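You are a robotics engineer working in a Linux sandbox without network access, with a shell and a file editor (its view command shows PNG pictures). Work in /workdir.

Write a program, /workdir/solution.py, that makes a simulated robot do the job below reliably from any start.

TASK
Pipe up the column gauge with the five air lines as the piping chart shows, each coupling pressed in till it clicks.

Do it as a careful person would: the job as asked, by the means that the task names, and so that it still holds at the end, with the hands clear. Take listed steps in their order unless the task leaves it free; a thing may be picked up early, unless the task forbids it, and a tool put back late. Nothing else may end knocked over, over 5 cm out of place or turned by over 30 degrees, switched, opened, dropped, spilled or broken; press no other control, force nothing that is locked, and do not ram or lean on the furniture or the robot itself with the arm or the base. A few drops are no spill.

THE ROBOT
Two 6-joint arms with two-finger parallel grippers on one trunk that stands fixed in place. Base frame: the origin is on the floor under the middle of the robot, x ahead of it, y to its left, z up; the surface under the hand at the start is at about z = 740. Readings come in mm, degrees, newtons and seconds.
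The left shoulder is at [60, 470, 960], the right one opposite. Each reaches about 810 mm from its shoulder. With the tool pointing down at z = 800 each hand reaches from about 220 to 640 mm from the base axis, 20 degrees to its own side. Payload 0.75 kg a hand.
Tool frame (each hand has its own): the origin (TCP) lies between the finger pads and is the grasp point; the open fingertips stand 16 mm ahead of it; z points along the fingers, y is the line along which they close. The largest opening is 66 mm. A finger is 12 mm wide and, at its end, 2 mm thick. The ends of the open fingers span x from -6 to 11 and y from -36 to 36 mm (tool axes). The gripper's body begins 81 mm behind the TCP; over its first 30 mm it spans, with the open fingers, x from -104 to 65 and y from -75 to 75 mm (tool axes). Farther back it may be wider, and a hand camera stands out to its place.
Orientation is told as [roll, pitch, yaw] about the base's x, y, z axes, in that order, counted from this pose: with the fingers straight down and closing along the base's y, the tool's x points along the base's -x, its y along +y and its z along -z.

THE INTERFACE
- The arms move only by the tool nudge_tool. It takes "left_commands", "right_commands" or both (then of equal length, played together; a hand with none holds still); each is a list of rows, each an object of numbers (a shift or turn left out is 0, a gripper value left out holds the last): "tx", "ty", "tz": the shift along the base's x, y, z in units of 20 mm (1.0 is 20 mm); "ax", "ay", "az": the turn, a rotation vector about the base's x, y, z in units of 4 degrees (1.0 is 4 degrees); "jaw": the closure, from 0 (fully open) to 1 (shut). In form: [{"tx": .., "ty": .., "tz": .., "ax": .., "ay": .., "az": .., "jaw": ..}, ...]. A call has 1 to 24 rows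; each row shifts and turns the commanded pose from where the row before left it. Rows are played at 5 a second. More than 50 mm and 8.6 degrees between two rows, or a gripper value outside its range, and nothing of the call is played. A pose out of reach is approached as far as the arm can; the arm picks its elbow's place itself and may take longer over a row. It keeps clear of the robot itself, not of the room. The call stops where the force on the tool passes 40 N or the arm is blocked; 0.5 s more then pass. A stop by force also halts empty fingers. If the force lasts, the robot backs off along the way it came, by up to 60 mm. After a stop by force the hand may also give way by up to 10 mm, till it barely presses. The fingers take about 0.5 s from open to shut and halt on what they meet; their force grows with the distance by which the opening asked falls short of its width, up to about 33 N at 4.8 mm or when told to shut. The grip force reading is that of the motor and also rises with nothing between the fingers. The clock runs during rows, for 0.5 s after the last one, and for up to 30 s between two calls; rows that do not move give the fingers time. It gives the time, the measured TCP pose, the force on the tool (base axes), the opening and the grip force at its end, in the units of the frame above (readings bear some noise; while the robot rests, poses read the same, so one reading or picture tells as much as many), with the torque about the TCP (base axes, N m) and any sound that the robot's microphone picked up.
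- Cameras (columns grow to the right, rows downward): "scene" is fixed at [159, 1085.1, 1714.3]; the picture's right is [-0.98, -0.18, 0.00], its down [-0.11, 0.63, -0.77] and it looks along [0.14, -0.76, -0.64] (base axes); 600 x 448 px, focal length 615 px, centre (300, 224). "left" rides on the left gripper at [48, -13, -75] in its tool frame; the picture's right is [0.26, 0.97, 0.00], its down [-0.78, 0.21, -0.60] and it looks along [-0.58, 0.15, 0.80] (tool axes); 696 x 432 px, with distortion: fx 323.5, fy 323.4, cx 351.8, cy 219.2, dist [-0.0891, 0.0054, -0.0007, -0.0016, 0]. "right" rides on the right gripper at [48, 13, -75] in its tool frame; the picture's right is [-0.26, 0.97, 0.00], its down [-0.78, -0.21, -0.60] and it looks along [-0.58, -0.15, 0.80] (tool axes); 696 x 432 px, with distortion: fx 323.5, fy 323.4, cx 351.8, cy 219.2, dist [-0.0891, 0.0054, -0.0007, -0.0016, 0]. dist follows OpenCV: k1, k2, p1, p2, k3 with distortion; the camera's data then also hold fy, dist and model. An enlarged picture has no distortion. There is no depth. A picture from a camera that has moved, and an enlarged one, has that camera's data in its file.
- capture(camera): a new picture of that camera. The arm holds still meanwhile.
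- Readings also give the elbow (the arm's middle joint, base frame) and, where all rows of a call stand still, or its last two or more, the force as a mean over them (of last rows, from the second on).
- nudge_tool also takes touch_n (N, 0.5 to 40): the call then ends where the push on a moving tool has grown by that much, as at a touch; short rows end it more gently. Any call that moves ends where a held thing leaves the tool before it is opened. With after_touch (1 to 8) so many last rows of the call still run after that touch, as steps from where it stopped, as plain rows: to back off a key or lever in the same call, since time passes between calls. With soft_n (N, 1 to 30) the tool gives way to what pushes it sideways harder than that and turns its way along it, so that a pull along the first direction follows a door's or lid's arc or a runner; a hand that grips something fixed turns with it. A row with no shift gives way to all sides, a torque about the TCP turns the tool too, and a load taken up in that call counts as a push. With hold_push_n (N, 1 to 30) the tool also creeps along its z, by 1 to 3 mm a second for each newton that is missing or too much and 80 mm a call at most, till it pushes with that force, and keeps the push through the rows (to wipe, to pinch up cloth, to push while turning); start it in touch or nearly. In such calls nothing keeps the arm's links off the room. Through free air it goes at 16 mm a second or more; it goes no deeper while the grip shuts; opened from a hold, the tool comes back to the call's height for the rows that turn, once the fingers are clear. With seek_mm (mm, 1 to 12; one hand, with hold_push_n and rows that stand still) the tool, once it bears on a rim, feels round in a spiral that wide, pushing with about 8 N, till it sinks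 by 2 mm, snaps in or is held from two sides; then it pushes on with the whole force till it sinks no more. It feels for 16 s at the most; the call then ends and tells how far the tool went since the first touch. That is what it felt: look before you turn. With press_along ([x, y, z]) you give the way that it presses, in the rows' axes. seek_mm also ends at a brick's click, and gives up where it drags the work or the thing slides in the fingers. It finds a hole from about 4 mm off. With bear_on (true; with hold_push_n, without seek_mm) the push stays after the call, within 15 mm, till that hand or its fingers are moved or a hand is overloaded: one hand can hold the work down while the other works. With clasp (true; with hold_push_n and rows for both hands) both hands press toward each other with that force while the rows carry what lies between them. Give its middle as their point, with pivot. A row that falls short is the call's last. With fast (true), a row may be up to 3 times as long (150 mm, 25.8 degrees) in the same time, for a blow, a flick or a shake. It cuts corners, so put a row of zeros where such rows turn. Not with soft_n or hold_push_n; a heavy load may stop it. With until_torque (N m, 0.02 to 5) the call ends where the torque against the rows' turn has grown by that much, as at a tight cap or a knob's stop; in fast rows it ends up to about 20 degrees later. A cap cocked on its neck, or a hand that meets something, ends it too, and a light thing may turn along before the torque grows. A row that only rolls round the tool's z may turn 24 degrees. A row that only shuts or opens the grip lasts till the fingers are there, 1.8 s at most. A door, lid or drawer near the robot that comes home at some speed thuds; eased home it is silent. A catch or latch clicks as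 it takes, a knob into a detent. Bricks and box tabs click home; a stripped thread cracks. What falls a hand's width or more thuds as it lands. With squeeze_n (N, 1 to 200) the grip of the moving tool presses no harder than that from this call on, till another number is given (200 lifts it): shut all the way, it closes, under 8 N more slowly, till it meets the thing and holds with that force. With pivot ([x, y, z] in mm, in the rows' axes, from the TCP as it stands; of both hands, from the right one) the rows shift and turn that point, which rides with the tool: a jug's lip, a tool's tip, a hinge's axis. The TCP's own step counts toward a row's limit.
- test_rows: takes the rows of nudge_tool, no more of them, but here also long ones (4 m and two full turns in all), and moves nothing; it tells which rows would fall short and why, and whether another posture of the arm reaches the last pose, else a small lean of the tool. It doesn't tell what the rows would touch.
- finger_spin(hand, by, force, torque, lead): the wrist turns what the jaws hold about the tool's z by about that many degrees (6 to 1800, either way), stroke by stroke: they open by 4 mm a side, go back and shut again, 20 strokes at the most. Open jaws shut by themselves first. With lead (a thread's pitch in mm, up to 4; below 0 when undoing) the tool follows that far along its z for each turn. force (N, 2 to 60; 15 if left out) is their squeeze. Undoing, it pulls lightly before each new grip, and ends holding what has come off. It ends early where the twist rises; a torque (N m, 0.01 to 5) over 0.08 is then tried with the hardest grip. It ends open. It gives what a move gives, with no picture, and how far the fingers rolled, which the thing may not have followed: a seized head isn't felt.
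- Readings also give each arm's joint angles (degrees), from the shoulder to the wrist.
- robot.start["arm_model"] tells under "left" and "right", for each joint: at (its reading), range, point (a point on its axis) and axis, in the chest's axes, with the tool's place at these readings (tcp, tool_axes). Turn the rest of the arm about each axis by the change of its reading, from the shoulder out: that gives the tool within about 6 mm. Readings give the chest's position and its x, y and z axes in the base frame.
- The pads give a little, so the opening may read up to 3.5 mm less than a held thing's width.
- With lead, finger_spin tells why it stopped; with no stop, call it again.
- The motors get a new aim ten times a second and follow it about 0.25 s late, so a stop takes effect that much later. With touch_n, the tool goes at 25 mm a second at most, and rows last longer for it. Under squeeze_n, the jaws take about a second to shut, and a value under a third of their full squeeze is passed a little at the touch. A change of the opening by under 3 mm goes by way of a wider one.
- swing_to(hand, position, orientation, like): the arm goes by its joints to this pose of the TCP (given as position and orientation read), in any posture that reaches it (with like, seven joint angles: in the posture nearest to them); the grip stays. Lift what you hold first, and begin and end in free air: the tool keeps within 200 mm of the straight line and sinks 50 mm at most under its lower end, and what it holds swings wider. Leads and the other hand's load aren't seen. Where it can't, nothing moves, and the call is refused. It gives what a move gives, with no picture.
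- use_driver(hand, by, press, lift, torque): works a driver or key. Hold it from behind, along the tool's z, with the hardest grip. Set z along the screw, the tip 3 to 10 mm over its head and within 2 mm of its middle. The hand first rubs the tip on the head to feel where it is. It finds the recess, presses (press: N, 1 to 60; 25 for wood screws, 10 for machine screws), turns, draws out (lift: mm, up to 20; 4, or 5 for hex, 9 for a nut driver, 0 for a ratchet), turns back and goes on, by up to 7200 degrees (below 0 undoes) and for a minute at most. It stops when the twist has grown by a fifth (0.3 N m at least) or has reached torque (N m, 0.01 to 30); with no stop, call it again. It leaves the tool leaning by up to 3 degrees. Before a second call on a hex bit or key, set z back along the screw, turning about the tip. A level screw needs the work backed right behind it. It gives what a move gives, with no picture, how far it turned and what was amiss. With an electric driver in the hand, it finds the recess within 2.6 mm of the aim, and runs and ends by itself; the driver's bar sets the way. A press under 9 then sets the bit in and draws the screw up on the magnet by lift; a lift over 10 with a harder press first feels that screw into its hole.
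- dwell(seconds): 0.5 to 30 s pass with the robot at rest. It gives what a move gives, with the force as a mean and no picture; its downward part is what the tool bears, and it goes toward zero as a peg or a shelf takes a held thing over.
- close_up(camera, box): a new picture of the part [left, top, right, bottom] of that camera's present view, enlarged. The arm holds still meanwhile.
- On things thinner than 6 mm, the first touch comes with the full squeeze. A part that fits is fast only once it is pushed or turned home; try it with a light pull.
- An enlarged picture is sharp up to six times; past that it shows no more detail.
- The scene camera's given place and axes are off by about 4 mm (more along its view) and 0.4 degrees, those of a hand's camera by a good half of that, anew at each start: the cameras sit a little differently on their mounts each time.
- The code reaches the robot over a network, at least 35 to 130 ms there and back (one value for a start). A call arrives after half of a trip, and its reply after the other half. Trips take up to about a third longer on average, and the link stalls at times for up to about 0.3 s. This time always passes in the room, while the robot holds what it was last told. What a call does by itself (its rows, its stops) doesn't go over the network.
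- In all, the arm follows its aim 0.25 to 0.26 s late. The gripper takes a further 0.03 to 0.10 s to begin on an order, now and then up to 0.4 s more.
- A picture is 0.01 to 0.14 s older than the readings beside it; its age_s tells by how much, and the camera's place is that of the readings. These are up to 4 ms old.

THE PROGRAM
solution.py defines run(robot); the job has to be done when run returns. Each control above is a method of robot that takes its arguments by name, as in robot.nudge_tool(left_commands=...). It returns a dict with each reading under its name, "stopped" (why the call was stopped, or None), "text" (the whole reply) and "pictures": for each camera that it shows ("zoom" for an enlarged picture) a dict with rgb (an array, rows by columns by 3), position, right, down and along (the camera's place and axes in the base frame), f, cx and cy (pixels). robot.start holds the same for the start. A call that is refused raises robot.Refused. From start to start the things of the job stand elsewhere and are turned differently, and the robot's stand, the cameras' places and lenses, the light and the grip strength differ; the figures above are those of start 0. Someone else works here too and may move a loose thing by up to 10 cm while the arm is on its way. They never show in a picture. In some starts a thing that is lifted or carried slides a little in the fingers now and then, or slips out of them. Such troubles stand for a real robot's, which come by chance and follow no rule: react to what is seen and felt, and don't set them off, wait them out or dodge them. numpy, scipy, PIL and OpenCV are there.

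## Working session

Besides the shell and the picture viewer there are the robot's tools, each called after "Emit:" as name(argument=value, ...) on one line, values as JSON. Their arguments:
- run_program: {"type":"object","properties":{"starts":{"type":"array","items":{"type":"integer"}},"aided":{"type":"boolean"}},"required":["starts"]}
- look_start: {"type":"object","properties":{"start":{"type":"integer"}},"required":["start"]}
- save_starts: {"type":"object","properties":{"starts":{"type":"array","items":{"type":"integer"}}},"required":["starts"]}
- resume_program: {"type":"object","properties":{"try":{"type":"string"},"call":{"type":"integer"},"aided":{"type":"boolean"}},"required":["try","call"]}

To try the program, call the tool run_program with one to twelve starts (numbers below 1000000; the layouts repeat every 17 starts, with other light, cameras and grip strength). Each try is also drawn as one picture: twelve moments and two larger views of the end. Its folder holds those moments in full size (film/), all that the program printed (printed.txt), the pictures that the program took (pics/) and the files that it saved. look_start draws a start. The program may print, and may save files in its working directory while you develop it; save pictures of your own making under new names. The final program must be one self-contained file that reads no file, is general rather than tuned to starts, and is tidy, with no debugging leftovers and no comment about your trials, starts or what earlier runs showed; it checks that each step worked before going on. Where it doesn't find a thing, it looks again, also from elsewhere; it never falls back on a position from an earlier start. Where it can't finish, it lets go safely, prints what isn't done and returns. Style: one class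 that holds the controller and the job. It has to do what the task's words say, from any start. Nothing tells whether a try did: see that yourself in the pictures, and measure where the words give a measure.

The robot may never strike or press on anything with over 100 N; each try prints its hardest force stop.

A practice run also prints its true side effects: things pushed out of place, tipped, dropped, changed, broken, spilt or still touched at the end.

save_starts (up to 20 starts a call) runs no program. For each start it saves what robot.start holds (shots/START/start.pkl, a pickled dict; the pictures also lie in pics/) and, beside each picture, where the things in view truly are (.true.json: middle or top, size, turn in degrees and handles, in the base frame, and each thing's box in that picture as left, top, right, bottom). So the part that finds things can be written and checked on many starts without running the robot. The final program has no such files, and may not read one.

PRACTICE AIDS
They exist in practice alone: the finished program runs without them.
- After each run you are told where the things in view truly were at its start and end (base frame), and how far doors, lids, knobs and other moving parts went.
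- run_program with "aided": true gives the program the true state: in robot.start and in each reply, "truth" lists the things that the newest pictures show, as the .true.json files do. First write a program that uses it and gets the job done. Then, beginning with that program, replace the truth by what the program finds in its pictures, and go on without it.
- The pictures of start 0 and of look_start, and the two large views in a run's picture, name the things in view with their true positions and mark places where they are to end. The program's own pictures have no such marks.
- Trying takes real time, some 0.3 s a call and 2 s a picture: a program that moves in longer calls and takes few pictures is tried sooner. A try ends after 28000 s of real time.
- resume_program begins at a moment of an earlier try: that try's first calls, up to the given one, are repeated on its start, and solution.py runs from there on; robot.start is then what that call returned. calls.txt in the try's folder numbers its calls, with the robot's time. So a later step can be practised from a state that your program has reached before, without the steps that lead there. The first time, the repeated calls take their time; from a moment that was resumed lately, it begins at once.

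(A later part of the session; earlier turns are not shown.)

```bash
cd /workdir && ls && wc -l src/*.py x/*.py && cat build.sh && cat src/a_geometry.py
```

```text
__pycache__
base.py
build.sh
cal0.py
cal1.py
det.py
dev2.py
e1.py
fit.py
k.py
lab.py
last.sh
mont.py
pics
runs
shots
show.sh
solution.py
src
start0
t.py
t2.py
t3.py
tr.py
v
vis0.py
x
  128 src/a_geometry.py
  401 src/b_vision.py
  578 src/c_job.py
   55 src/d_dev.py
   27 x/e1.py
   44 x/e2.py
   21 x/e3.py
 1254 total
#!/bin/bash
cd /workdir
if [ "$1" = final ]; then cat src/a_geometry.py src/b_vision.py src/c_job.py | grep -v '#D$' > solution.py
else cat src/a_geometry.py src/b_vision.py src/c_job.py src/d_dev.py $1 > solution.py; fi
python3 -m py_compile solution.py && wc -l solution.py
"""Pipe up the column gauge: press the ten couplings of five air lines into the ports that the chart names.

Lengths are in mm and angles in degrees, in the base frame unless said otherwise.
"""
from itertools import permutations
from types import SimpleNamespace

import cv2
import numpy as np
from scipy.optimize import least_squares
from scipy.sparse import csr_matrix
from scipy.sparse.csgraph import dijkstra
from scipy.spatial.distance import cdist
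from scipy.spatial.transform import Rotation

# The piping chart, and each line's length between the middles of its couplings.
CHART = {"black": ("BLOW", "A"), "blue": ("B", "AIR"), "yellow": ("1", "RING"),
         "red": ("2", "BORE"), "green": ("3", "WIDTH")}
LINE_LENGTH = {"black": 345, "blue": 363, "yellow": 563, "red": 423, "green": 543}

# The ports are hex nuts in one row; each is given by its distance to the left of port 2.
PORTS = {"BLOW": 417.5, "A": 303, "B": 248.5, "AIR": 120, "1": 60, "2": 0, "3": -60,
         "BORE": -175, "RING": -265, "WIDTH": -355}
# In this order a finished line seldom hangs across a port that is still free.
PORT_ORDER = ("3", "2", "BORE", "1", "RING", "WIDTH", "BLOW", "A", "B", "AIR")

TABLE_Z = 740
NUT_Z = TABLE_Z + 42
CARRY_Z = TABLE_Z + 130
BLOCK_FRONT, TABLE_FRONT = -33, -290     # ahead of the row of ports

# A coupling: brass nose, steel sleeve, coloured collar. Its frame has z toward the nose.
HALF_LENGTH, RADIUS, NOSE_RADIUS, NOSE_LENGTH, SLEEVE_END = 21.5, 7, 3.4, 13, 25
LYING_Z = TABLE_Z + RADIUS

# A coupling is gripped this far behind its middle, with the fingers leaning toward its nose, so that
# the hand's camera sees both the nose and the port while it is pressed in.
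GRIP_BACK, GRIP_LEAN = 8, 33
FULL_OPENING, PICK_OPENING = 66, 25

SIDE = {"left": 1, "right": -1}
UP = np.array([0, 0, 1.0])
STAR = np.r_[np.eye(3), -np.eye(3)]


def unit(v):
    return v / np.linalg.norm(v, axis=-1, keepdims=True)


def norm(v):
    return float(np.linalg.norm(v))


def wrap(angle):
    return (angle + 180) % 360 - 180


def ramp(x, zero, one):
    return np.clip((x - zero) / (one - zero), 0, 1)


def turn(vector):
    return cv2.Rodrigues(np.radians(np.asarray(vector, float)))[0]


def turn_of(axes):
    return np.degrees(Rotation.from_matrix(axes).as_rotvec())


def level(yaw):
    return np.array([np.cos(np.radians(yaw)), np.sin(np.radians(yaw)), 0])


def bearing(v):
    return float(np.degrees(np.arctan2(v[1], v[0])))


def tool_axes(yaw, lean):
    """Tool axes with level fingers: x points toward yaw, and z leans that way from straight down."""
    a, s, c = level(yaw), np.sin(np.radians(lean)), np.cos(np.radians(lean))
    return np.array([c * a + s * UP, [a[1], -a[0], 0], s * a - c * UP]).T


def yaw_and_lean(axes):
    yaw = bearing([-axes[1, 1], axes[0, 1]])
    return yaw, float(np.degrees(np.arctan2(axes[:, 2] @ level(yaw), -axes[2, 2])))


def grip_point(centre, yaw, lean):
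    """Where the TCP stands when the fingertips touch the table on both sides of a lying coupling."""
    axes = tool_axes(yaw, lean)
    drop = -min(axes[2] @ [x, 0, 16] for x in (-6, 11))
    return centre - GRIP_BACK * level(yaw) - axes[:, 2] * (drop - RADIUS) / -axes[2, 2]


def shoulder(hand):
    return np.array([60, 470 * SIDE[hand], 960.0])


def posture(hand, tcp, axes):
    """The wrist's reach and its three joint angles at a pose, or None if the arm can't take it."""
    wrist = tcp - 199.7 * axes[:, 2] - shoulder(hand)
    reach, upper, fore = norm(wrist), 306, 300
    if not 190 < reach < 594:
        return None
    slope = np.degrees(np.arctan2(np.hypot(wrist[0], wrist[1]), wrist[2]))
    lift = slope - np.degrees(np.arccos((upper**2 + reach**2 - fore**2) / (2 * upper * reach))) - 11.3
    pitch = slope + np.degrees(np.arccos((fore**2 + reach**2 - upper**2) / (2 * fore * reach)))
    m = (turn([0, 0, bearing(wrist)]) @ turn([0, pitch, 0])).T @ axes
    roll, spin = bearing(m[:, 2]), bearing([-m[2, 0], m[2, 1]])
    bend = np.degrees(np.arccos(np.clip(m[2, 2], -1, 1)))
    if lift > 62 or bend > 121 or max(abs(roll), abs(spin)) > 171:
        return None
    return SimpleNamespace(reach=reach, roll=roll, bend=bend, spin=spin)


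def finger_points(opening, side):
    return np.array([(x, side * (opening / 2 + y), z)
                     for z, back, front, thick in ((16, -6, 11, 2), (-10, -12, 17, 9), (-35, -19, 24, 15), (-60, -25, 32, 20))
                     for x in (back, front) for y in (0, thick)])


def hand_points(opening):
    """Corners of the fingers, the rail and the camera housings, in the tool frame."""
    half = np.array([(22, 75, -81), (-22, 75, -81), (22, 75, -110), (-22, 75, -110), (22, 45, -81), (-22, 45, -81),
                     (-104, 25, -100), (-112, 25, -135), (-62, 25, -118), (66, 24, -82), (56, 24, -68)])
    half = np.r_[half, finger_points(opening, 1)]
    return np.r_[half, half * [1, -1, 1]]
```

```bash
cd /workdir && cat src/b_vision.py
```

```text
# ---------------------------------------------------------------------------------------------- pictures

def make_view(picture):
    u, _, vt = np.linalg.svd(np.array([picture["right"], picture["down"], picture["along"]], float).T)
    return SimpleNamespace(rgb=picture["rgb"], p=np.array(picture["position"], float), R=u @ vt,
                           f=np.array([picture["f"], picture.get("fy", picture["f"])]),
                           c=np.array([picture["cx"], picture["cy"]]) - 0.5,
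                           dist=np.array(picture.get("dist", np.zeros(5)), float))


def project(view, points):
    q = (points - view.p) @ view.R
    depth = np.maximum(q[..., 2], 1.0)
    x, y = q[..., 0] / depth, q[..., 1] / depth
    k1, k2, p1, p2, k3 = view.dist
    r = np.minimum(x * x + y * y, 3.0)
    g = 1 + r * (k1 + r * (k2 + r * k3))
    return np.stack([x * g + 2 * p1 * x * y + p2 * (r + 2 * x * x),
                     y * g + p1 * (r + 2 * y * y) + 2 * p2 * x * y], -1) * view.f + view.c


def rays(view, pixels):
    """Rays of unit depth through pixels of an enlarged picture."""
    q = (np.array(pixels, float).reshape(-1, 2) - view.c) / view.f
    return np.c_[q, np.ones(len(q))] @ view.R.T


def inside(view, pixels, margin=1):
    size = np.array(view.rgb.shape[1::-1])
    return np.all((pixels > margin) & (pixels < size - 1 - margin), -1)


def sample(image, pixels):
    grid = pixels.reshape(-1, pixels.shape[-2], 2).astype(np.float32)
    parts = [cv2.remap(image, grid[i:i + 30000], None, cv2.INTER_LINEAR, borderMode=cv2.BORDER_REPLICATE)
             for i in range(0, len(grid), 30000)]
    return np.concatenate(parts).reshape(pixels.shape[:-1] + image.shape[2:])


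def tints(rgb, seen):
    """How well each pixel fits each colour, with the table taken as white."""
    pixels = rgb[seen][::7]
    pale = pixels[np.ptp(pixels, axis=1) < 0.3 * pixels.mean(1) + 5]
    white = np.full(3, 200.0)
    if len(pale) > 20:
        white = np.median(pale[pale.mean(1) >= 0.7 * np.percentile(pale.mean(1), 95)], 0) + 1
    hue, sat, val = cv2.cvtColor((rgb / white).astype(np.float32), cv2.COLOR_RGB2HSV).transpose(2, 0, 1)
    sat = sat * val / (val + 0.04)
    maps = {name: ramp(np.abs(wrap(hue - middle)), width + 8, width - 4) * ramp(sat, 0.18, 0.38)
            for name, middle, width in (("red", 0, 22), ("yellow", 45, 17), ("green", 138, 35), ("blue", 216, 22))}
    maps["brass"] = ramp(np.abs(hue - 43), 27, 17) * ramp(sat, 0.12, 0.32)
    maps["grey"] = ramp(sat, 0.4, 0.2)
    maps["black"] = maps["grey"] * ramp(val, 0.58, 0.4)
    maps["value"] = val
    return {name: (m * seen).astype(np.float32) for name, m in maps.items()}


def top_view(view, z):
    """The picture laid out on a level plane, 1 mm a pixel, x along the rows; the fingers are left out."""
    height, width = view.rgb.shape[:2]
    corners = rays(view, [(u, v) for u in (0, width) for v in (0, height)])
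    corners = corners[:, :2] * (view.p[2] - z) / np.maximum(-corners[:, 2:], 1e-3)
    low, high = view.p[:2] + np.clip([corners.min(0) - 10, corners.max(0) + 10], -550, 550)
    y, x = np.meshgrid(np.arange(low[1], high[1] + 30), np.arange(low[0], high[0] + 30))
    pixels = project(view, np.dstack([x, y, np.full(x.shape, z)]))
    free = np.ones((height, width), np.uint8)
    for finger in view.fingers:
        outline = cv2.convexHull(np.clip(project(view, finger), -20000, 20000).astype(np.int32))
        cv2.fillConvexPoly(free, outline, 0)
    seen = inside(view, pixels) & (sample(free, pixels) > 0)
    seen[[0, -1]] = seen[:, [0, -1]] = False
    scale = view.f[0] * -view.R[2, 2] / (view.p[2] - z)
    rgb = sample(cv2.GaussianBlur(view.rgb, (0, 0), max(0.35 * scale, 0.3)), pixels).astype(np.float32)
    maps = tints(rgb, seen)
    top = SimpleNamespace(corner=low, z=z, eye=view.p, seen=seen, maps=maps, hoses=hose_maps(maps))
    top.rgb = rgb * seen[..., None]  #D
    return top


def peaks(score, least, apart):
    found = np.argwhere((score > least) & (score >= cv2.dilate(score, np.ones((apart, apart)))))
    return found[np.argsort(-score[tuple(found.T)])]


def find_nuts(top):
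    """The middles of brass rings of a nut's size."""
    radius = np.hypot(*np.mgrid[-21:22, -21:22])

    def ring(inner, outer):
        kernel = ((radius >= inner) & (radius <= outer)).astype(np.float32)
        return cv2.filter2D(top.maps["brass"], -1, kernel / kernel.sum())

    score = ring(5.5, 8.2)**2 * (1 - ring(0, 3)) * np.clip(1 - 2 * ring(17, 21), 0, 1)
    score = cv2.GaussianBlur(score, (0, 0), 1)
    nuts = []
    for i, j in peaks(score, 0.3, 25)[:14]:
        w = np.maximum(cv2.getRectSubPix(score, (7, 7), (float(j), float(i))) - 0.6 * score[i, j], 0)
        nuts.append(np.r_[top.corner + [i, j] + np.array([w.sum(1), w.sum(0)]) @ np.arange(-3, 4) / w.sum(), top.z])
    return nuts


def match_row(nuts):
    """Pairs (index of a nut, port) for the placing of the row of ports that explains the most nuts."""
    names, marks = list(PORTS), np.array(list(PORTS.values()))
    spots = np.array([nut[1] + 1j * nut[0] for nut in nuts])
    best, pairs = 0, []
    for i, j in np.ndindex(len(spots), len(spots)):
        for a, b in zip(*np.triu_indices(len(marks), 1)):
            scale = (spots[i] - spots[j]) / (marks[a] - marks[b])
            if abs(scale - 1) < 0.25:
                miss = np.abs(spots[:, None] - spots[i] - scale * (marks - marks[a]))
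                score = np.exp(-(miss.min(0) / 9)**2).sum()
                if score > best:
                    best, pairs = score, [(k, names[m.argmin()]) for k, m in enumerate(miss) if m.min() < 22]
    return pairs


def patch(along, across):
    return np.array([(a, b) for a in along for b in across], float)


# Parts of a lying coupling and of what lies round it: height over its axis, points along and across it.
PARTS = {"collar": (7, patch((-19, -15, -11, -7), (-4.5, -1.5, 1.5, 4.5))),
         "sleeve": (6, patch((-0.5, 2.5, 5.5), (-4, -2, 0, 2, 4))),
         "nose": (3, patch((13, 15, 17, 19), (-1.5, 0, 1.5))),
         "hose": (0, patch((-26, -29, -32), (0,))),
         "round nose": (0, np.r_[patch((11, 14, 17, 20, 23), (-8, 8)), patch((28,), (-6, -3, 0, 3, 6))]),
         "beside collar": (0, patch((-18, -14, -10, -6), (-11.5, 11.5))),
         "beside hose": (0, patch((-29, -33), (-7, 7)))}


def coupling_score(top, colour, poses):
    """How much each pose (x, y, yaw) looks like a lying coupling of this colour, from 0 to 1."""
    c, s = np.cos(np.radians(poses[:, 2:])), np.sin(np.radians(poses[:, 2:]))
    eye = (top.eye[:2] - poses[0, :2]) / (top.eye[2] - top.z)
    x, y = poses[:, :1] - top.corner[0], poses[:, 1:2] - top.corner[1]

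    def at(name, part):
        height, points = PARTS[part]
        a, b = points[:, 0] - height * (eye[0] * c + eye[1] * s), points[:, 1]
        return sample(top.maps[name], np.stack([y + a * s + b * c, x + a * c - b * s], -1))

    def mean(name, part):
        return at(name, part).mean(1)

    sleeve, stray = at("grey", "sleeve").reshape(-1, 3, 5).mean(1), at("brass", "round nose")
    terms = [mean(colour, "collar")**1.5, (sleeve.min(1) + sleeve.mean(1)) / 2,
             0.15 + 0.85 * mean("brass", "nose"), 1 - 0.3 * stray.max(1) - 0.6 * stray.mean(1)]
    if colour == "black":
        dark = mean("value", "collar") + 0.02
        flanks, behind = (at("value", part).reshape(len(poses), -1, 2).mean(1) for part in ("beside collar", "beside hose"))
        terms += [ramp(mean("value", "sleeve") / dark, 1.1, 1.7), ramp(flanks.max(1) / dark, 1.1, 2.2),
                  0.25 + 0.75 * ramp(behind.mean(1) / (mean("value", "hose") + 0.02), 1.05, 1.7),
                  0.5 + 0.5 * ramp(behind.min(1) / dark, 1.0, 1.5)]
    else:
        terms += [1 - 0.9 * mean(colour, "beside collar"), 0.5 + 0.5 * mean(colour, "hose"),
                  1 - 0.7 * mean(colour, "beside hose")]
    return np.prod(terms, 0)


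def find_couplings(top, colour):
    """Lying couplings of one colour, searched for round each blob that may be a collar."""
    blobs = cv2.GaussianBlur(top.maps[colour], (0, 0), 3.5) - 0.8 * cv2.GaussianBlur(top.maps[colour], (0, 0), 10)
    found = []
    for collar in peaks(blobs, 0.25, 9)[:40] + top.corner:
        trials = np.mgrid[-3:4:3, -3:4:3, 0:360:10].reshape(3, -1).T.astype(float)
        for step in (1.5, 0.7, 0):
            yaws = np.radians(trials[:, 2])
            poses = trials + np.c_[collar + 12.5 * np.c_[np.cos(yaws), np.sin(yaws)], 0 * yaws]
            score = coupling_score(top, colour, poses)
            if score.max() < 0.08:
                break
            trials = trials[score.argmax()] + step * np.mgrid[-2:3, -2:3, -6:7:3].reshape(3, -1).T
        if score.max() > 0.22:
            pose = poses[score > 0.95 * score.max()].mean(0)
            found.append(SimpleNamespace(colour=colour, p=np.r_[pose[:2], top.z], yaw=wrap(pose[2]), score=score.max()))
    return found


def hose_maps(maps):
    """How well each pixel fits each line's hose; black has to be a thin dark ridge, which a shadow is not."""
    value = maps["value"]
    ridge = cv2.morphologyEx(value, cv2.MORPH_CLOSE, np.ones((17, 17)))
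    hoses = {colour: maps[colour] for colour in CHART}
    hoses["black"] = (maps["grey"] * ramp(value / (ridge + 0.01), 0.5, 0.3) * (value > 0)).astype(np.float32)
    return hoses


def find_strands(top):
    """Points on the hoses and collars, by colour, 2 mm apart."""
    return {colour: 2 * np.argwhere(m[::2, ::2] > 0.6) + top.corner for colour, m in top.hoses.items()}


def join_tops(tops, corner, shape, colours):
    """One map of the hoses from several top views, each shifted till these lines agree with the earlier views."""
    whole = SimpleNamespace(corner=corner, hoses={colour: np.zeros(shape, np.float32) for colour in CHART})
    remoteness = np.full(shape, np.inf)
    whole.rgb = np.zeros(shape + (3,), np.float32)  #D
    for top in tops:
        def placed(image):
            x, y = top.corner - corner
            return cv2.warpAffine(image.astype(np.float32), np.array([[1, 0, y], [0, 1, x]]), shape[::-1])

        def overlap(old, new):
            return np.maximum(cv2.matchTemplate(np.pad(old.astype(np.float32), 14), placed(new), cv2.TM_CCORR), 0)

        common, old, new = np.zeros((3, 29, 29))
        for colour in colours:
            common += overlap(whole.hoses[colour], top.hoses[colour])
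            old += overlap(whole.hoses[colour]**2, top.seen)
            new += overlap(remoteness < np.inf, top.hoses[colour]**2)
        shifts = np.mgrid[-14:15, -14:15].reshape(2, -1).T
        top.shift = shifts[np.argmax((common / (np.sqrt(old * new) + 100)).ravel() - 4e-4 * np.sum(shifts**2, 1))]
        top.corner = top.corner + top.shift
        rows, columns = np.indices(shape)
        distance = np.hypot(rows + corner[0] - top.eye[0] - 100, columns + corner[1] - top.eye[1])
        better = (distance < remoteness) & (cv2.erode(placed(top.seen), np.ones((7, 7))) > 0.9)
        remoteness[better] = distance[better]
        for colour in CHART:
            whole.hoses[colour][better] = placed(top.hoses[colour])[better]
        whole.rgb[better] = placed(top.rgb)[better]  #D
    return whole


def trace_hose(whole, first, second):
    """The course of the hose between two lying couplings: the way that keeps best to its colour."""
    fit = cv2.GaussianBlur(whole.hoses[first.colour], (0, 0), 0.8)
    cost, index = (1 + 12 * (1 - fit)**2).ravel(), np.arange(fit.size).reshape(fit.shape)
    a = np.tile(index[1:-1, 1:-1].ravel(), 4)
    b = a + np.repeat([1, fit.shape[1], fit.shape[1] - 1, fit.shape[1] + 1], len(a) // 4)
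    graph = csr_matrix(((cost[a] + cost[b]) * np.repeat([1, 1, 1.41, 1.41], len(a) // 4), (a, b)), (fit.size, fit.size))
    start, node = (index[tuple(np.clip((end.p - 17 * level(end.yaw))[:2] - whole.corner, 1, np.array(fit.shape) - 2).astype(int))]
                   for end in (first, second))
    before = dijkstra(graph, False, start, return_predecessors=True)[1]
    nodes = []
    while node >= 0:
        nodes.append(node)
        node = before[node]
    return np.c_[np.unravel_index(nodes, fit.shape)]


def find_crossings(whole, loose):
    """Where one loose line lies over another: the course of the lower one shows the upper one's colour."""
    courses = {colour: trace_hose(whole, *ends) for colour, ends in loose.items() if len(ends) == 2}
    found = []
    for upper, lower in permutations(courses, 2):
        course = courses[lower]
        own, other = (whole.hoses[colour][tuple(course.T)] for colour in (lower, upper))
        cover = (other * (1 - own)) * (cdist(course, courses[upper]).min(1) < 3)
        for end in loose[upper]:
            body = (end.p + np.arange(-18, 10, 3)[:, None] * level(end.yaw))[:, :2] - whole.corner
            cover = np.maximum(cover, 0.5 * (1 - own) * (cdist(course, body).min(1) < 5))
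        cover = np.convolve(cover, np.ones(7), "same")
        if cover.max() > 1:
            found.append(SimpleNamespace(upper=upper, lower=lower, p=course[cover.argmax()] + whole.corner, score=cover.max()))
    whole.courses = courses  #D
    return found


def clutter(strands, colour, centre, yaw, spread=0):
    """How much of other lines lies where the fingers would grip a coupling; a hose across it gives about 1."""
    points = np.concatenate([p for c, p in strands.items() if c != colour]) - centre[:2]
    along, across = points @ level(yaw)[:2], np.abs(points @ level(yaw + 90)[:2])
    near = (np.abs(along + GRIP_BACK + 1) < 13 + spread) & (across < 16 + spread)
    return (0.5 * near.sum() + 3 * (near & (across < 5)).sum()) / 30


# ---------------------------------------------------------------------------------------------- edge fits
# An outline is a list of curves (points, outward directions, whether the edge is one of brass).

def arc(radius, z, first, last, count):
    angles = np.linspace(first, last, count)
    return np.c_[radius * np.cos(angles), radius * np.sin(angles), np.full(count, z)]


def nut_outline(eye):
    """The upper and side edges of a port's nut and the rim of its socket; the origin is the top's middle."""
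    corners = np.concatenate([arc(r, z, 0, 5 * np.pi / 3, 6) for r, z in ((9.2, 0), (10.4, -0.65), (10.4, -7.2))])
    toward = unit(eye)
    right = unit(np.cross(UP, toward) + [1e-6, 0, 0])
    flat = (corners - eye) @ np.array([right, np.cross(toward, right)]).T / -((corners - eye) @ toward)[:, None]
    hull = cv2.convexHull((flat * 1000).astype(np.float32), returnPoints=False)[:, 0]
    rim = arc(4.6, 0.26, 0, 2 * np.pi * 39 / 40, 40)
    curves = [(rim, -rim, True)]
    for i, j in zip(hull, np.roll(hull, -1)):
        length = norm(flat[i] - flat[j]) * norm(eye)
        if length >= 2.5 and min(i, j) < 12:
            points = corners[i] + np.linspace(0.7 / length, 1 - 0.7 / length, int(length / 0.8))[:, None] * (corners[j] - corners[i])
            curves.append((points, points + 3.6 * UP, True))
    return curves


def coupling_outline(eye):
    """The flanks of nose, sleeve and collar, and the near halves of the rims between them."""
    facing, distance = np.arctan2(eye[1], eye[0]), np.hypot(eye[0], eye[1])
    curves = []
    for radius, first, last, brass in ((NOSE_RADIUS, 1.45, NOSE_LENGTH - 3, True), (RADIUS, NOSE_LENGTH + 1, SLEEVE_END - 0.5, False),
                                       (RADIUS, SLEEVE_END + 1, 2 * HALF_LENGTH - 2.2, False)):
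        for side in (-1, 1):
            angle = facing + side * np.arccos(radius / max(distance, radius))
            points = arc(radius, 0, angle, angle, 1) + (HALF_LENGTH - np.arange(first, last, 0.6))[:, None] * UP
            curves.append((points, points * [1, 1, 0], brass))
    for radius, back, span, count in ((NOSE_RADIUS - 0.95, 0, 1.1, 9), (RADIUS - 0.5, NOSE_LENGTH, 1.2, 24), (RADIUS, SLEEVE_END, 1.3, 26)):
        points = arc(radius, HALF_LENGTH - back, facing - span, facing + span, count)
        curves.append((points, UP + 0 * points, back == 0))
    return curves


def edge_points(view, outline, p, R):
    """An outline's points, their pixels, their outward normals in the picture, and which are brass."""
    curves = outline((view.p - p) @ R)
    points, outward = (np.concatenate([curve[k] for curve in curves]) for k in (0, 1))
    along = np.concatenate([np.gradient(curve[0], axis=0) for curve in curves])
    brass = np.concatenate([[curve[2]] * len(curve[0]) for curve in curves])
    pixels = project(view, p + points @ R.T)
    tangent, out = (project(view, p + (points + 0.01 * unit(d)) @ R.T) - pixels for d in (along, outward))
    normals = unit(np.c_[tangent[:, 1], -tangent[:, 0]])
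    return points, pixels, normals * np.sign(np.sum(normals * out, 1))[:, None], brass


def log_channels(view, blur):
    logs = np.log(view.rgb.astype(np.float32) + 25)
    return cv2.GaussianBlur(np.dstack([logs, logs[..., 0] - logs[..., 2]]), (0, 0), blur)


def edge_strength(step, brass):
    return np.where(brass, -step[..., 3], np.sqrt(np.mean(step[..., :3]**2, -1)))


def search_outline(view, outline, poses, span):
    """Of these poses, each shifted across the picture by up to span, the one that lies best on edges."""
    scale = view.f[0] / ((poses[0][0] - view.p) @ view.R[:, 2])
    blur = max(0.3 * scale, 1.0)
    channels = log_channels(view, blur) * np.float32(2.5 * blur)
    gx, gy = cv2.Sobel(channels, -1, 1, 0, scale=1 / 8), cv2.Sobel(channels, -1, 0, 1, scale=1 / 8)
    steps = np.arange(-span * scale, span * scale + 1, 1.5 * blur)
    shifts = np.stack(np.meshgrid(steps, steps), -1).reshape(-1, 2)
    best = (-np.inf,)
    for p, R in poses:
        _, pixels, normals, brass = (a[::2] for a in edge_points(view, outline, p, R))
        pixels = pixels + shifts[:, None]
        strength = edge_strength(sample(gx, pixels) * normals[:, :1] + sample(gy, pixels) * normals[:, 1:], brass)
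        score = (np.tanh(strength / 0.35) * inside(view, pixels)) @ (1 + brass) / (1 + brass).sum()
        if score.max() > best[0]:
            ray = rays(view, project(view, p) + shifts[score.argmax()])[0]
            best = (score.max(), view.p + ray * ((p - view.p) @ view.R[:, 2]), R)
    return best[1:]


def fit_outline(view, outline, start, leeway):
    """Pull an outline onto the picture's edges. Gives its pose and the share of it that lies on edges."""
    p, R = start
    leeway = np.array(leeway, float)
    scale = view.f[0] / ((p - view.p) @ view.R[:, 2])
    channels = log_channels(view, 0.9)
    for reach in (1.2, 0.8, 0.5, 0.3, 0.3):
        points, pixels, normals, brass = edge_points(view, outline, p, R)
        width = max(reach * scale, 2.5)
        offsets = np.arange(-np.ceil(width) - 2, np.ceil(width) + 2.1, 0.5)
        sideways = 0.15 * scale * np.c_[-normals[:, 1], normals[:, 0]]
        profile = np.mean([sample(channels, (pixels + k * sideways)[:, None] + offsets[:, None] * normals[:, None])
                           for k in range(-2, 3)], 0)
        strength, offsets = edge_strength(profile[:, 4:] - profile[:, :-4], brass[:, None]), offsets[2:-2]
        peak = np.pad((strength[:, 1:-1] >= strength[:, :-2]) & (strength[:, 1:-1] > strength[:, 2:]), ((0, 0), (1, 1)))
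        merit = peak * np.minimum(strength, 0.25 + 0.2 * strength) * np.exp(-0.5 * (offsets / width)**2)
        k, i = np.arange(len(points)), np.clip(merit.argmax(1), 1, len(offsets) - 2)
        before, top, after = strength[k, i - 1], strength[k, i], strength[k, i + 1]
        goals = pixels + normals * (offsets[i] + 0.25 * peak[k, i] * (before - after) / np.minimum(before - 2 * top + after, -1e-6))[:, None]
        trust = ramp(top, 0.02, 0.12) * peak[k, i] * inside(view, pixels)
        for step in range(5):
            misses = np.array([np.sum((project(view, p + R @ x[:3] + points @ (R @ turn(x[3:])).T) - goals) * normals, 1)
                               for x in np.r_[np.zeros((1, 6)), 0.01 * np.eye(6)]]) / scale
            miss, slopes = misses[0], (misses[1:] - misses[0]) / 0.01
            weight = trust / (1 + (miss / max(reach / (2 + step), 0.07, 0.7 / scale))**2)**2 / max(0.12, 1.2 / scale)**2
            drift = np.r_[(p - start[0]) @ R, turn_of(start[1].T @ R)]
            x = -np.linalg.solve((slopes * weight) @ slopes.T + np.diag(leeway**-2), slopes @ (weight * miss) + drift / leeway**2)
            p, R = p + R @ x[:3], R @ turn(x[3:])
    good = (np.abs(miss) < max(0.12, 1 / scale)) & (trust > 0.3)
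    fit = SimpleNamespace(p=p, R=R, share=good.sum() / max(inside(view, pixels).sum(), 0.6 * len(good)))
    fit.pixels, fit.good = pixels, good  #D
    return fit


def best_fit(view, outline, groups, span, leeway):
    """Search and fit from each group of poses, and keep the fit that lies best on the edges."""
    fits = [fit_outline(view, outline, search_outline(view, outline, poses, span), leeway) for poses in groups]
    fit = max(fits, key=lambda fit: fit.share)
    dbg_fit(view, fit)  #D
    return fit


def fit_coupling(view, groups, span):
    return best_fit(view, coupling_outline, groups, span, (10, 10, 10, 8, 8, 0.01))


def fit_nut(view, place, axes, span):
    depths = np.linspace(-span, span, 3 * int(span / 10 + 1)).reshape(3, -1)
    groups = [[(place + depth * unit(place - view.p), axes) for depth in group] for group in depths]
    return best_fit(view, nut_outline, groups, span, (10, 10, 10, 6, 6, 10))
```

```bash
cd /workdir && sed -n 1,330p src/c_job.py
```

```text
class GaugePiper:
    """Drives the two arms and does the job."""

    def __init__(self, robot):
        self.robot = robot
        self.reading = robot.start
        self.lens, self.mount = {}, {}
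        for hand in SIDE:
            self.lens[hand] = make_view(robot.start["pictures"][hand])
            tcp, axes = self.pose(hand)
            self.mount[hand] = (self.lens[hand].p - tcp) @ axes, axes.T @ self.lens[hand].R
        self.row_origin, self.row_axes = None, np.eye(3)
        self.camera_error = {hand: np.zeros(6) for hand in SIDE}    # turn and shift, high over the table
        self.loose, self.strands = {}, {}
        self.seated = {}                                            # port -> colour
        self.missed_grips, self.missed_ports = [], []
        self.held = None                                            # middle and axes, in the tool frame
        self.clicked = False

    # ------------------------------------------------------------------------------------------ moving

    def call(self, name, **arguments):
        reply = getattr(self.robot, name)(**arguments)
        if "left_position" in reply:
            self.reading = reply
        self.clicked |= any(word in str(reply.get("heard", "")) for word in ("snap", "click"))
        dbg_call(self, name, arguments, reply)  #D
        return reply

    def pose(self, hand):
        turned = Rotation.from_euler("xyz", self.reading[hand + "_orientation"], degrees=True).as_matrix()
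        return np.array(self.reading[hand + "_position"], float), turned @ np.diag([-1.0, 1, -1])

    def opening(self, hand):
        return self.reading[hand + "_grip_width"]

    def holds(self, hand):
        return 9 < self.opening(hand) < 20

    def play(self, paths, step=40, opening=None, rest=0, **options):
        """Move hands through poses, counted from where they are measured to be. False if stopped."""
        rows = {}
        for hand, path in paths.items():
            rows[hand] = []
            for (p, R), (q, S) in zip([self.pose(hand)] + path, path):
                change = np.r_[(q - p) / 20, turn_of(S @ R.T) / 4]
                count = int(np.ceil(max(norm(q - p) / step, norm(change[3:]) / 2.1, 1)))
                rows[hand] += [dict(zip(("tx", "ty", "tz", "ax", "ay", "az"), (change / count).tolist()))] * count
        count = max(map(len, rows.values())) + rest
        jaw = {} if opening is None else {"jaw": 1 - opening / FULL_OPENING}
        for first in range(0, count, 24):
            commands = {hand + "_commands": [{**row, **jaw} for row in (own + [{}] * (count - len(own)))[first:first + 24]]
                        for hand, own in rows.items()}
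            if self.call("nudge_tool", **commands, **options)["stopped"]:
                return False
        return True

    def move(self, hand, tcp, axes=None, **options):
        return self.play({hand: [(tcp, self.pose(hand)[1] if axes is None else axes)]}, **options)

    def shift(self, hand, by, **options):
        return self.move(hand, self.pose(hand)[0] + by, **options)

    def set_fingers(self, hand, opening):
        self.call("nudge_tool", **{hand + "_commands": [{"jaw": 1 - opening / FULL_OPENING}]})

    def come_down(self, hand, tcp, axes, heights, within=0.8):
        """Lower the tool over a point in stages; each stage makes up for what the soft joints left."""
        for height in heights:
            if not self.move(hand, tcp + height * UP, axes, step=12):
                return False
        for _ in range(4):
            miss = tcp + heights[-1] * UP - self.pose(hand)[0]
            if norm(miss[:2]) < within and abs(miss[2]) < 3:
                break
            self.move(hand, self.pose(hand)[0] + miss * [1, 1, 0.5], axes)
        dbg("   down miss", tcp + heights[-1] * UP - self.pose(hand)[0], _)  #D
        return norm((tcp - self.pose(hand)[0])[:2]) < 4

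    def route(self, hand, tcp, yaw, lean, tether=None):
        """The shortest way to a pose that suits the wrist; the hand turns upright if it has to."""
        start, axes = self.pose(hand)
        yaw0, lean0 = yaw_and_lean(axes)
        hubs = []
        for share in (0, 0.5, 1):
            out = (start + share * (tcp - start) - shoulder(hand)) * [1, 1, 0]
            hub = shoulder(hand) + unit(out) * np.clip(norm(out), 290, 500)
            hub[2] = max(start[2] + share * (tcp[2] - start[2]), CARRY_Z)
            if self.row_origin is not None:
                hub -= self.row_axes[:, 0] * max(self.from_row(hub)[0] + 110, 0)
            hubs.append(hub)
        best = (np.inf, None)
        for swing in (wrap(yaw - yaw0), wrap(yaw - yaw0) - np.copysign(360, wrap(yaw - yaw0))):
            ways = [[]] + [[(*hub, yaw0, 0), (*hub, yaw0 + swing, 0)] for hub in hubs]
            ways += [[(*hubs[0], yaw0, 0), (*hubs[2], yaw0 + swing, 0)]]
            for way in ways:
                corners = np.array([(*start, yaw0, lean0), *way, (*tcp, yaw0 + swing, lean)])
                steps = np.concatenate([np.linspace(a, b, 2 + int(max(norm(b[:3] - a[:3]) / 35, norm(b[3:] - a[3:]) / 8)))[1:]
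                                        for a, b in zip(corners, corners[1:])])
                path = [(s[:3], tool_axes(*s[3:])) for s in steps]
                best = min(best, (self.route_cost(hand, path, tether), path), key=lambda pair: pair[0])
        if best[0] > 100: dbg("   route cost", best[0], len(best[1]))  #D
        return best[1]

    def route_cost(self, hand, path, tether):
        cost, before = len(path), None
        for tcp, axes in path:
            now = posture(hand, tcp, axes)
            if now is None:
                cost += 200
                continue
            if before and max(abs(now.roll - before.roll), abs(now.spin - before.spin)) > 50:
                cost += 1000
            cost += 0.5 * max(18 - now.bend, 0) + 300 * self.collides(tcp, axes)
            if tether:
                cost += max(norm(tcp - tether[0]) - tether[1], 0)
            before = now
        return cost

    def travel(self, hand, tcp, yaw, lean, tether=None, **options):
        done = self.play({hand: self.route(hand, tcp, yaw, lean, tether)}, rest=1, **options)
        p, R = self.pose(hand)
        if not done or norm(p - tcp) > 15 or self.reading[hand + "_joint angles"][5] < 0: dbg("   travel", done, p - tcp, turn_of(R @ tool_axes(yaw, lean).T), self.reading[hand + "_joint angles"])  #D
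        return done and norm(p - tcp) < 30 and norm(turn_of(R @ tool_axes(yaw, lean).T)) < 10

    def rise(self, hand, z=CARRY_Z, **options):
        tcp = self.pose(hand)[0]
        return tcp[2] > z - 10 or self.shift(hand, (z - tcp[2]) * UP, **{"step": 20, **options})

    def park(self, hand):
        self.travel(hand, np.array([300, 430 * SIDE[hand], 1080]), 180, 0)

    # ------------------------------------------------------------------------------------------ looking

    def picture(self, hand, box, error=np.zeros(6)):
        """An enlarged picture, with the tool's pose and the fingers as they stand in it."""
        view = make_view(self.call("close_up", camera=hand, box=[float(b) for b in box])["pictures"]["zoom"])
        offset, mounted = self.mount[hand]
        view.tcp = view.p - view.R @ mounted.T @ offset + error[3:]
        view.R = turn(error[:3]) @ view.R
        view.axes = view.R @ mounted.T
        view.p = view.tcp + view.axes @ offset
        view.fingers = [view.tcp + finger_points(self.opening(hand), side) @ view.axes.T for side in (1, -1)]
        return view

    def picture_of(self, hand, points):
        lens, (tcp, axes), (offset, mounted) = self.lens[hand], self.pose(hand), self.mount[hand]
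        lens.p, lens.R = tcp + axes @ offset, axes @ mounted
        pixels, size = project(lens, points), np.array(lens.rgb.shape[1::-1])
        half = size / 2 * np.clip(1.12 * np.max(np.ptp(pixels, axis=0) / size), 1 / 6, 0.98)
        middle = np.clip((pixels.min(0) + pixels.max(0)) / 2, half, size - half)
        return self.picture(hand, np.r_[middle - half, middle + half])

    def look_down(self, x, y, apart=270):
        """Pictures of a strip across the table, from both hands, in the part of the view clear of the fingers."""
        paths = {}
        for hand, side in SIDE.items():
            eye = np.array([np.clip(x - 170, 215, 390), y + side * apart, TABLE_Z + 430])
            tilt = 22.5 + bearing([eye[2] - TABLE_Z, x - eye[0]])
            offset, mounted = self.mount[hand]
            axes = turn(-self.camera_error[hand][:3]) @ turn([0, -tilt, 0]) @ np.array([[0, 1, 0], [1, 0, 0], [0, 0, -1]]) @ mounted.T
            tcp = eye - axes @ offset
            paths[hand] = self.route(hand, tcp, *yaw_and_lean(axes))[:-1] + [(tcp, axes)]
        self.play(paths, opening=0, rest=3)
        height, width = self.lens["left"].rgb.shape[:2]
        return [(hand, self.picture(hand, [left * width, 0, (left + 0.475) * width, 0.475 * height], self.camera_error[hand]))
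                for hand in SIDE for left in (0.07, 0.455)]

    def find_ports(self):
        """Place the row of ports and, with it, learn how each hand's camera is off."""
        sightings = {hand: [] for hand in SIDE}
        for attempt, (x, y, apart) in enumerate(((520, 0, 230), (620, 0, 230), (570, 0, 330), (440, 0, 230), (700, 0, 180))):
            for hand, view in self.look_down(x, y, apart):
                sightings[hand] += [(view, nut) for nut in find_nuts(top_view(view, NUT_Z))]
            matched = {hand: [(*seen[k], port) for k, port in match_row([nut for _, nut in seen])] for hand, seen in sightings.items()}
            if min(len({port for _, _, port in found}) for found in matched.values()) < (6 if attempt < 2 else 4):
                continue

            def misses(x):
                errors = x[3:].reshape(2, 6)
                terms = [x[2:3] / 2, (errors / [3.5, 3.5, 3.5, 6, 6, 6]).ravel()]
                for error, found in zip(errors, matched.values()):
                    for view, nut, port in found:
                        eye = view.tcp + error[3:] + turn(error[:3]) @ (view.p - view.tcp)
                        ray = turn(error[:3]) @ (nut - view.p)
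                        spot = eye + ray * (NUT_Z - eye[2]) / ray[2]
                        terms.append((spot - PORTS[port] * level(x[2] + 90))[:2] / 2 - x[:2] / 2)
                return np.concatenate(terms)

            first = np.median([nut[:2] - [0, PORTS[port]] for found in matched.values() for _, nut, port in found], 0)
            fit = least_squares(misses, np.r_[first, np.zeros(13)], loss="soft_l1")
            dbg("ROW", fit.x, [len(f) for f in matched.values()], np.median(np.abs(fit.fun[13:])), np.abs(fit.fun[:13]).max())  #D
            if np.median(np.abs(fit.fun[13:])) < 2 and np.abs(fit.fun[:13]).max() < 3.5:
                self.row_origin, self.row_axes = np.r_[fit.x[:2], NUT_Z], turn([0, 0, fit.x[2]])
                self.camera_error = dict(zip(SIDE, fit.x[3:].reshape(2, 6)))
                return True
        return False

    def free_ports(self, colour):
        return [port for port in CHART[colour] if port not in self.seated]

    def survey(self, again=0):
        """Find the loose couplings and the hoses; each time it is done again, from somewhat elsewhere."""
        found, strands = [], []
        nudge = 35 * np.array([np.sin(2.4 * again), 2 * np.sin(1.3 * again)])
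        for ahead in (-85, -225):
            for _, view in self.look_down(*(self.row_origin[:2] + [ahead, 30] + nudge)):
                top = top_view(view, LYING_Z)
                strands.append(find_strands(top))
                for colour in filter(self.free_ports, CHART):
                    for end in find_couplings(top, colour):
                        end.clutter = clutter(strands[-1], colour, end.p, end.yaw)
                        end.score *= 1 - 0.3 * ramp(norm((end.p - view.p)[:2]), 250, 500)
                        found.append(end)
                dbg_top(self, top, found)  #D
        self.strands = {colour: np.concatenate([s[colour] for s in strands]) for colour in CHART}
        self.loose = {colour: [] for colour in CHART}
        for end in sorted(found, key=lambda end: -end.score * 0.5**self.misses_at(end)):
            x, y, _ = self.from_row(end.p)
            taken = [other for ends in self.loose.values() for other in ends]
            if (TABLE_FRONT - 20 < x < BLOCK_FRONT + 10 and abs(y - 20) < 600
                    and len(self.loose[end.colour]) < len(self.free_ports(end.colour))
                    and all(norm(end.p - other.p) > (35 if other.colour == end.colour else 9) for other in taken)):
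                self.loose[end.colour].append(end)
        dbg_survey(self)  #D

    def misses_at(self, end):
        return sum(colour == end.colour and norm(p - end.p) < 30 for colour, p in self.missed_grips)

    # ------------------------------------------------------------------------------------------ planning

    def port(self, name):
        return self.row_origin + PORTS[name] * self.row_axes[:, 1]

    def from_row(self, points):
        return (points - self.row_origin) @ self.row_axes

    def collides(self, tcp, axes, opening=PICK_OPENING):
        """Whether the hand would meet the blocks, a seated coupling or what stands behind the ports."""
        if self.row_origin is None:
            return False
        x, y, z = self.from_row(tcp + hand_points(opening) @ axes.T).T
        tops = np.select([x > 70, x > 32, x > BLOCK_FRONT - 6], [250, 75, 2], -np.inf)
        tops[(np.abs(y - 30) > 430) & (x < 70)] = -np.inf
        for port in self.seated:
            tops[np.hypot(x, y - PORTS[port]) < 20] = 34
        return bool(np.any(z < tops))

    def plan_grip(self, hand, centre, yaw, leans=(GRIP_LEAN,)):
        """How this hand can grip a lying coupling, or None."""
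        for lean in leans:
            for skew in (0, 6, -6, 12, -12):
                tcp, axes = grip_point(centre, yaw + skew, lean), tool_axes(yaw + skew, lean)
                low, high = posture(hand, tcp, axes), posture(hand, tcp + 90 * UP, axes)
                if low and high and abs(low.spin - high.spin) < 50 and not self.collides(tcp, axes):
                    cost = abs(skew) + 0.4 * max(low.reach - 560, 0) + max(15 - min(low.bend, high.bend), 0)
                    return SimpleNamespace(skew=skew, lean=lean, cost=cost)
        return None

    def plan_plug(self, hand, port):
        """The tool's yaw for pressing a coupling into this port and how far ahead the hand lines up, or None."""
        best = None
        for azimuth in range(-60, 61, 5):
            yaw = bearing(self.row_axes[:, 0]) + 180 + azimuth
            axes = tool_axes(yaw, GRIP_LEAN - 90)
            tcp = self.port(port) + 28 * UP - 10 * level(yaw + 180)
            there = posture(hand, tcp, axes)
            for ahead in (130, 100, 70):
                before = posture(hand, tcp + 50 * UP - ahead * self.row_axes[:, 0], axes)
                if there and before and before.reach > 230 and abs(there.spin - before.spin) < 60 and not self.collides(tcp, axes, 30):
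                    cost = (0.15 * abs(azimuth) + 0.6 * max(38 - there.bend, 0) + 0.5 * max(20 - before.bend, 0)
                            + 0.3 * max(there.reach - 550, 0) + 0.5 * max(abs(there.spin) - 155, 0) + 0.1 * (130 - ahead)
                            + 12 * sum(miss[:2] == (port, hand) and abs(wrap(miss[2] - yaw)) < 15 for miss in self.missed_ports))
                    if best is None or cost < best.cost:
                        best = SimpleNamespace(yaw=yaw, ahead=ahead, cost=cost)
                    break
        return best

    def readiness(self, centre, yaw, ports, plugs):
        """The cost of taking a coupling from such a place straight to one of these ports; inf if no hand can."""
        costs = [np.inf]
        for hand in SIDE:
            ways = [plugs[hand, port].cost for port in ports if plugs[hand, port]]
            grip = ways and self.plan_grip(hand, centre, yaw)
            if grip:
                costs.append(grip.cost + min(ways))
        return min(costs)

    def spots(self):
        """Places on the table, well away from its edges and from the blocks."""
        return [self.row_origin + self.row_axes @ [x, y, LYING_Z - NUT_Z]
                for x in range(TABLE_FRONT + 45, -100, 35) for y in range(-490, 531, 40)]

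    def plan_drag(self, hand, far, port, far_port, plugs):
        """Where the first end has to be carried on its way, so that the far end comes to lie well: (cost, place)."""
        length = LINE_LENGTH[far.colour]
        best = (np.inf, None)
        if norm((far.p - self.port(port))[:2]) < length - 60:
            best = (min(self.readiness(far.p, far.yaw, [far_port], plugs), 45), None)
            if best[0] < 35:
                return 0, None
        span = np.sqrt(length**2 - (CARRY_Z - LYING_Z)**2)
        for spot in self.spots():
            pull = norm(far.p - spot) - span
            lands, yaw = spot + span * unit(far.p - spot), bearing(far.p - spot)
            if pull < 20 or norm((lands - self.port(port))[:2]) > length - 90 or self.from_row(lands)[0] > -85:
                continue
            way = spot + (CARRY_Z - LYING_Z) * UP
            if 8 + pull / 25 < best[0] and posture(hand, way, tool_axes(yaw + 180, 0)):
                cost = (8 + pull / 25 + 0.5 * self.readiness(lands, yaw, [far_port], plugs)
                        + 4 * min(clutter(self.strands, far.colour, lands, yaw, 15), 4) + 0.03 * max(self.from_row(way)[0] + 170, 0))
                best = min(best, (cost, SimpleNamespace(p=way, yaw=yaw + 180)), key=lambda pair: pair[0])
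        return best

    def plan_lay_down(self, hand, end, lean, plugs):
        """A clear place to which this hand can move a coupling and from which it can be plugged: (cost, place)."""
        free = self.free_ports(end.colour)
        tether = self.tether(end.colour)
        others = [other.p for other in self.loose[end.colour] if other is not end]
        source = tether[0] if tether else others[0] if others else end.p - 300 * level(end.yaw)
        best = (np.inf, None)
        for spot in self.spots():
            cost = norm(spot - end.p) / 40 + 0.05 * max(min(norm(spot - self.port(port)) for port in free) - 200, 0)
            if cost > best[0] or norm(spot - end.p) < 45 or tether and norm(spot - source) > tether[1] - 30:
                continue
            for twist in (0, 40, -40, 80, -80):
                yaw = bearing(spot - source) + twist
                grip = self.plan_grip(hand, spot, yaw, (lean,))
```

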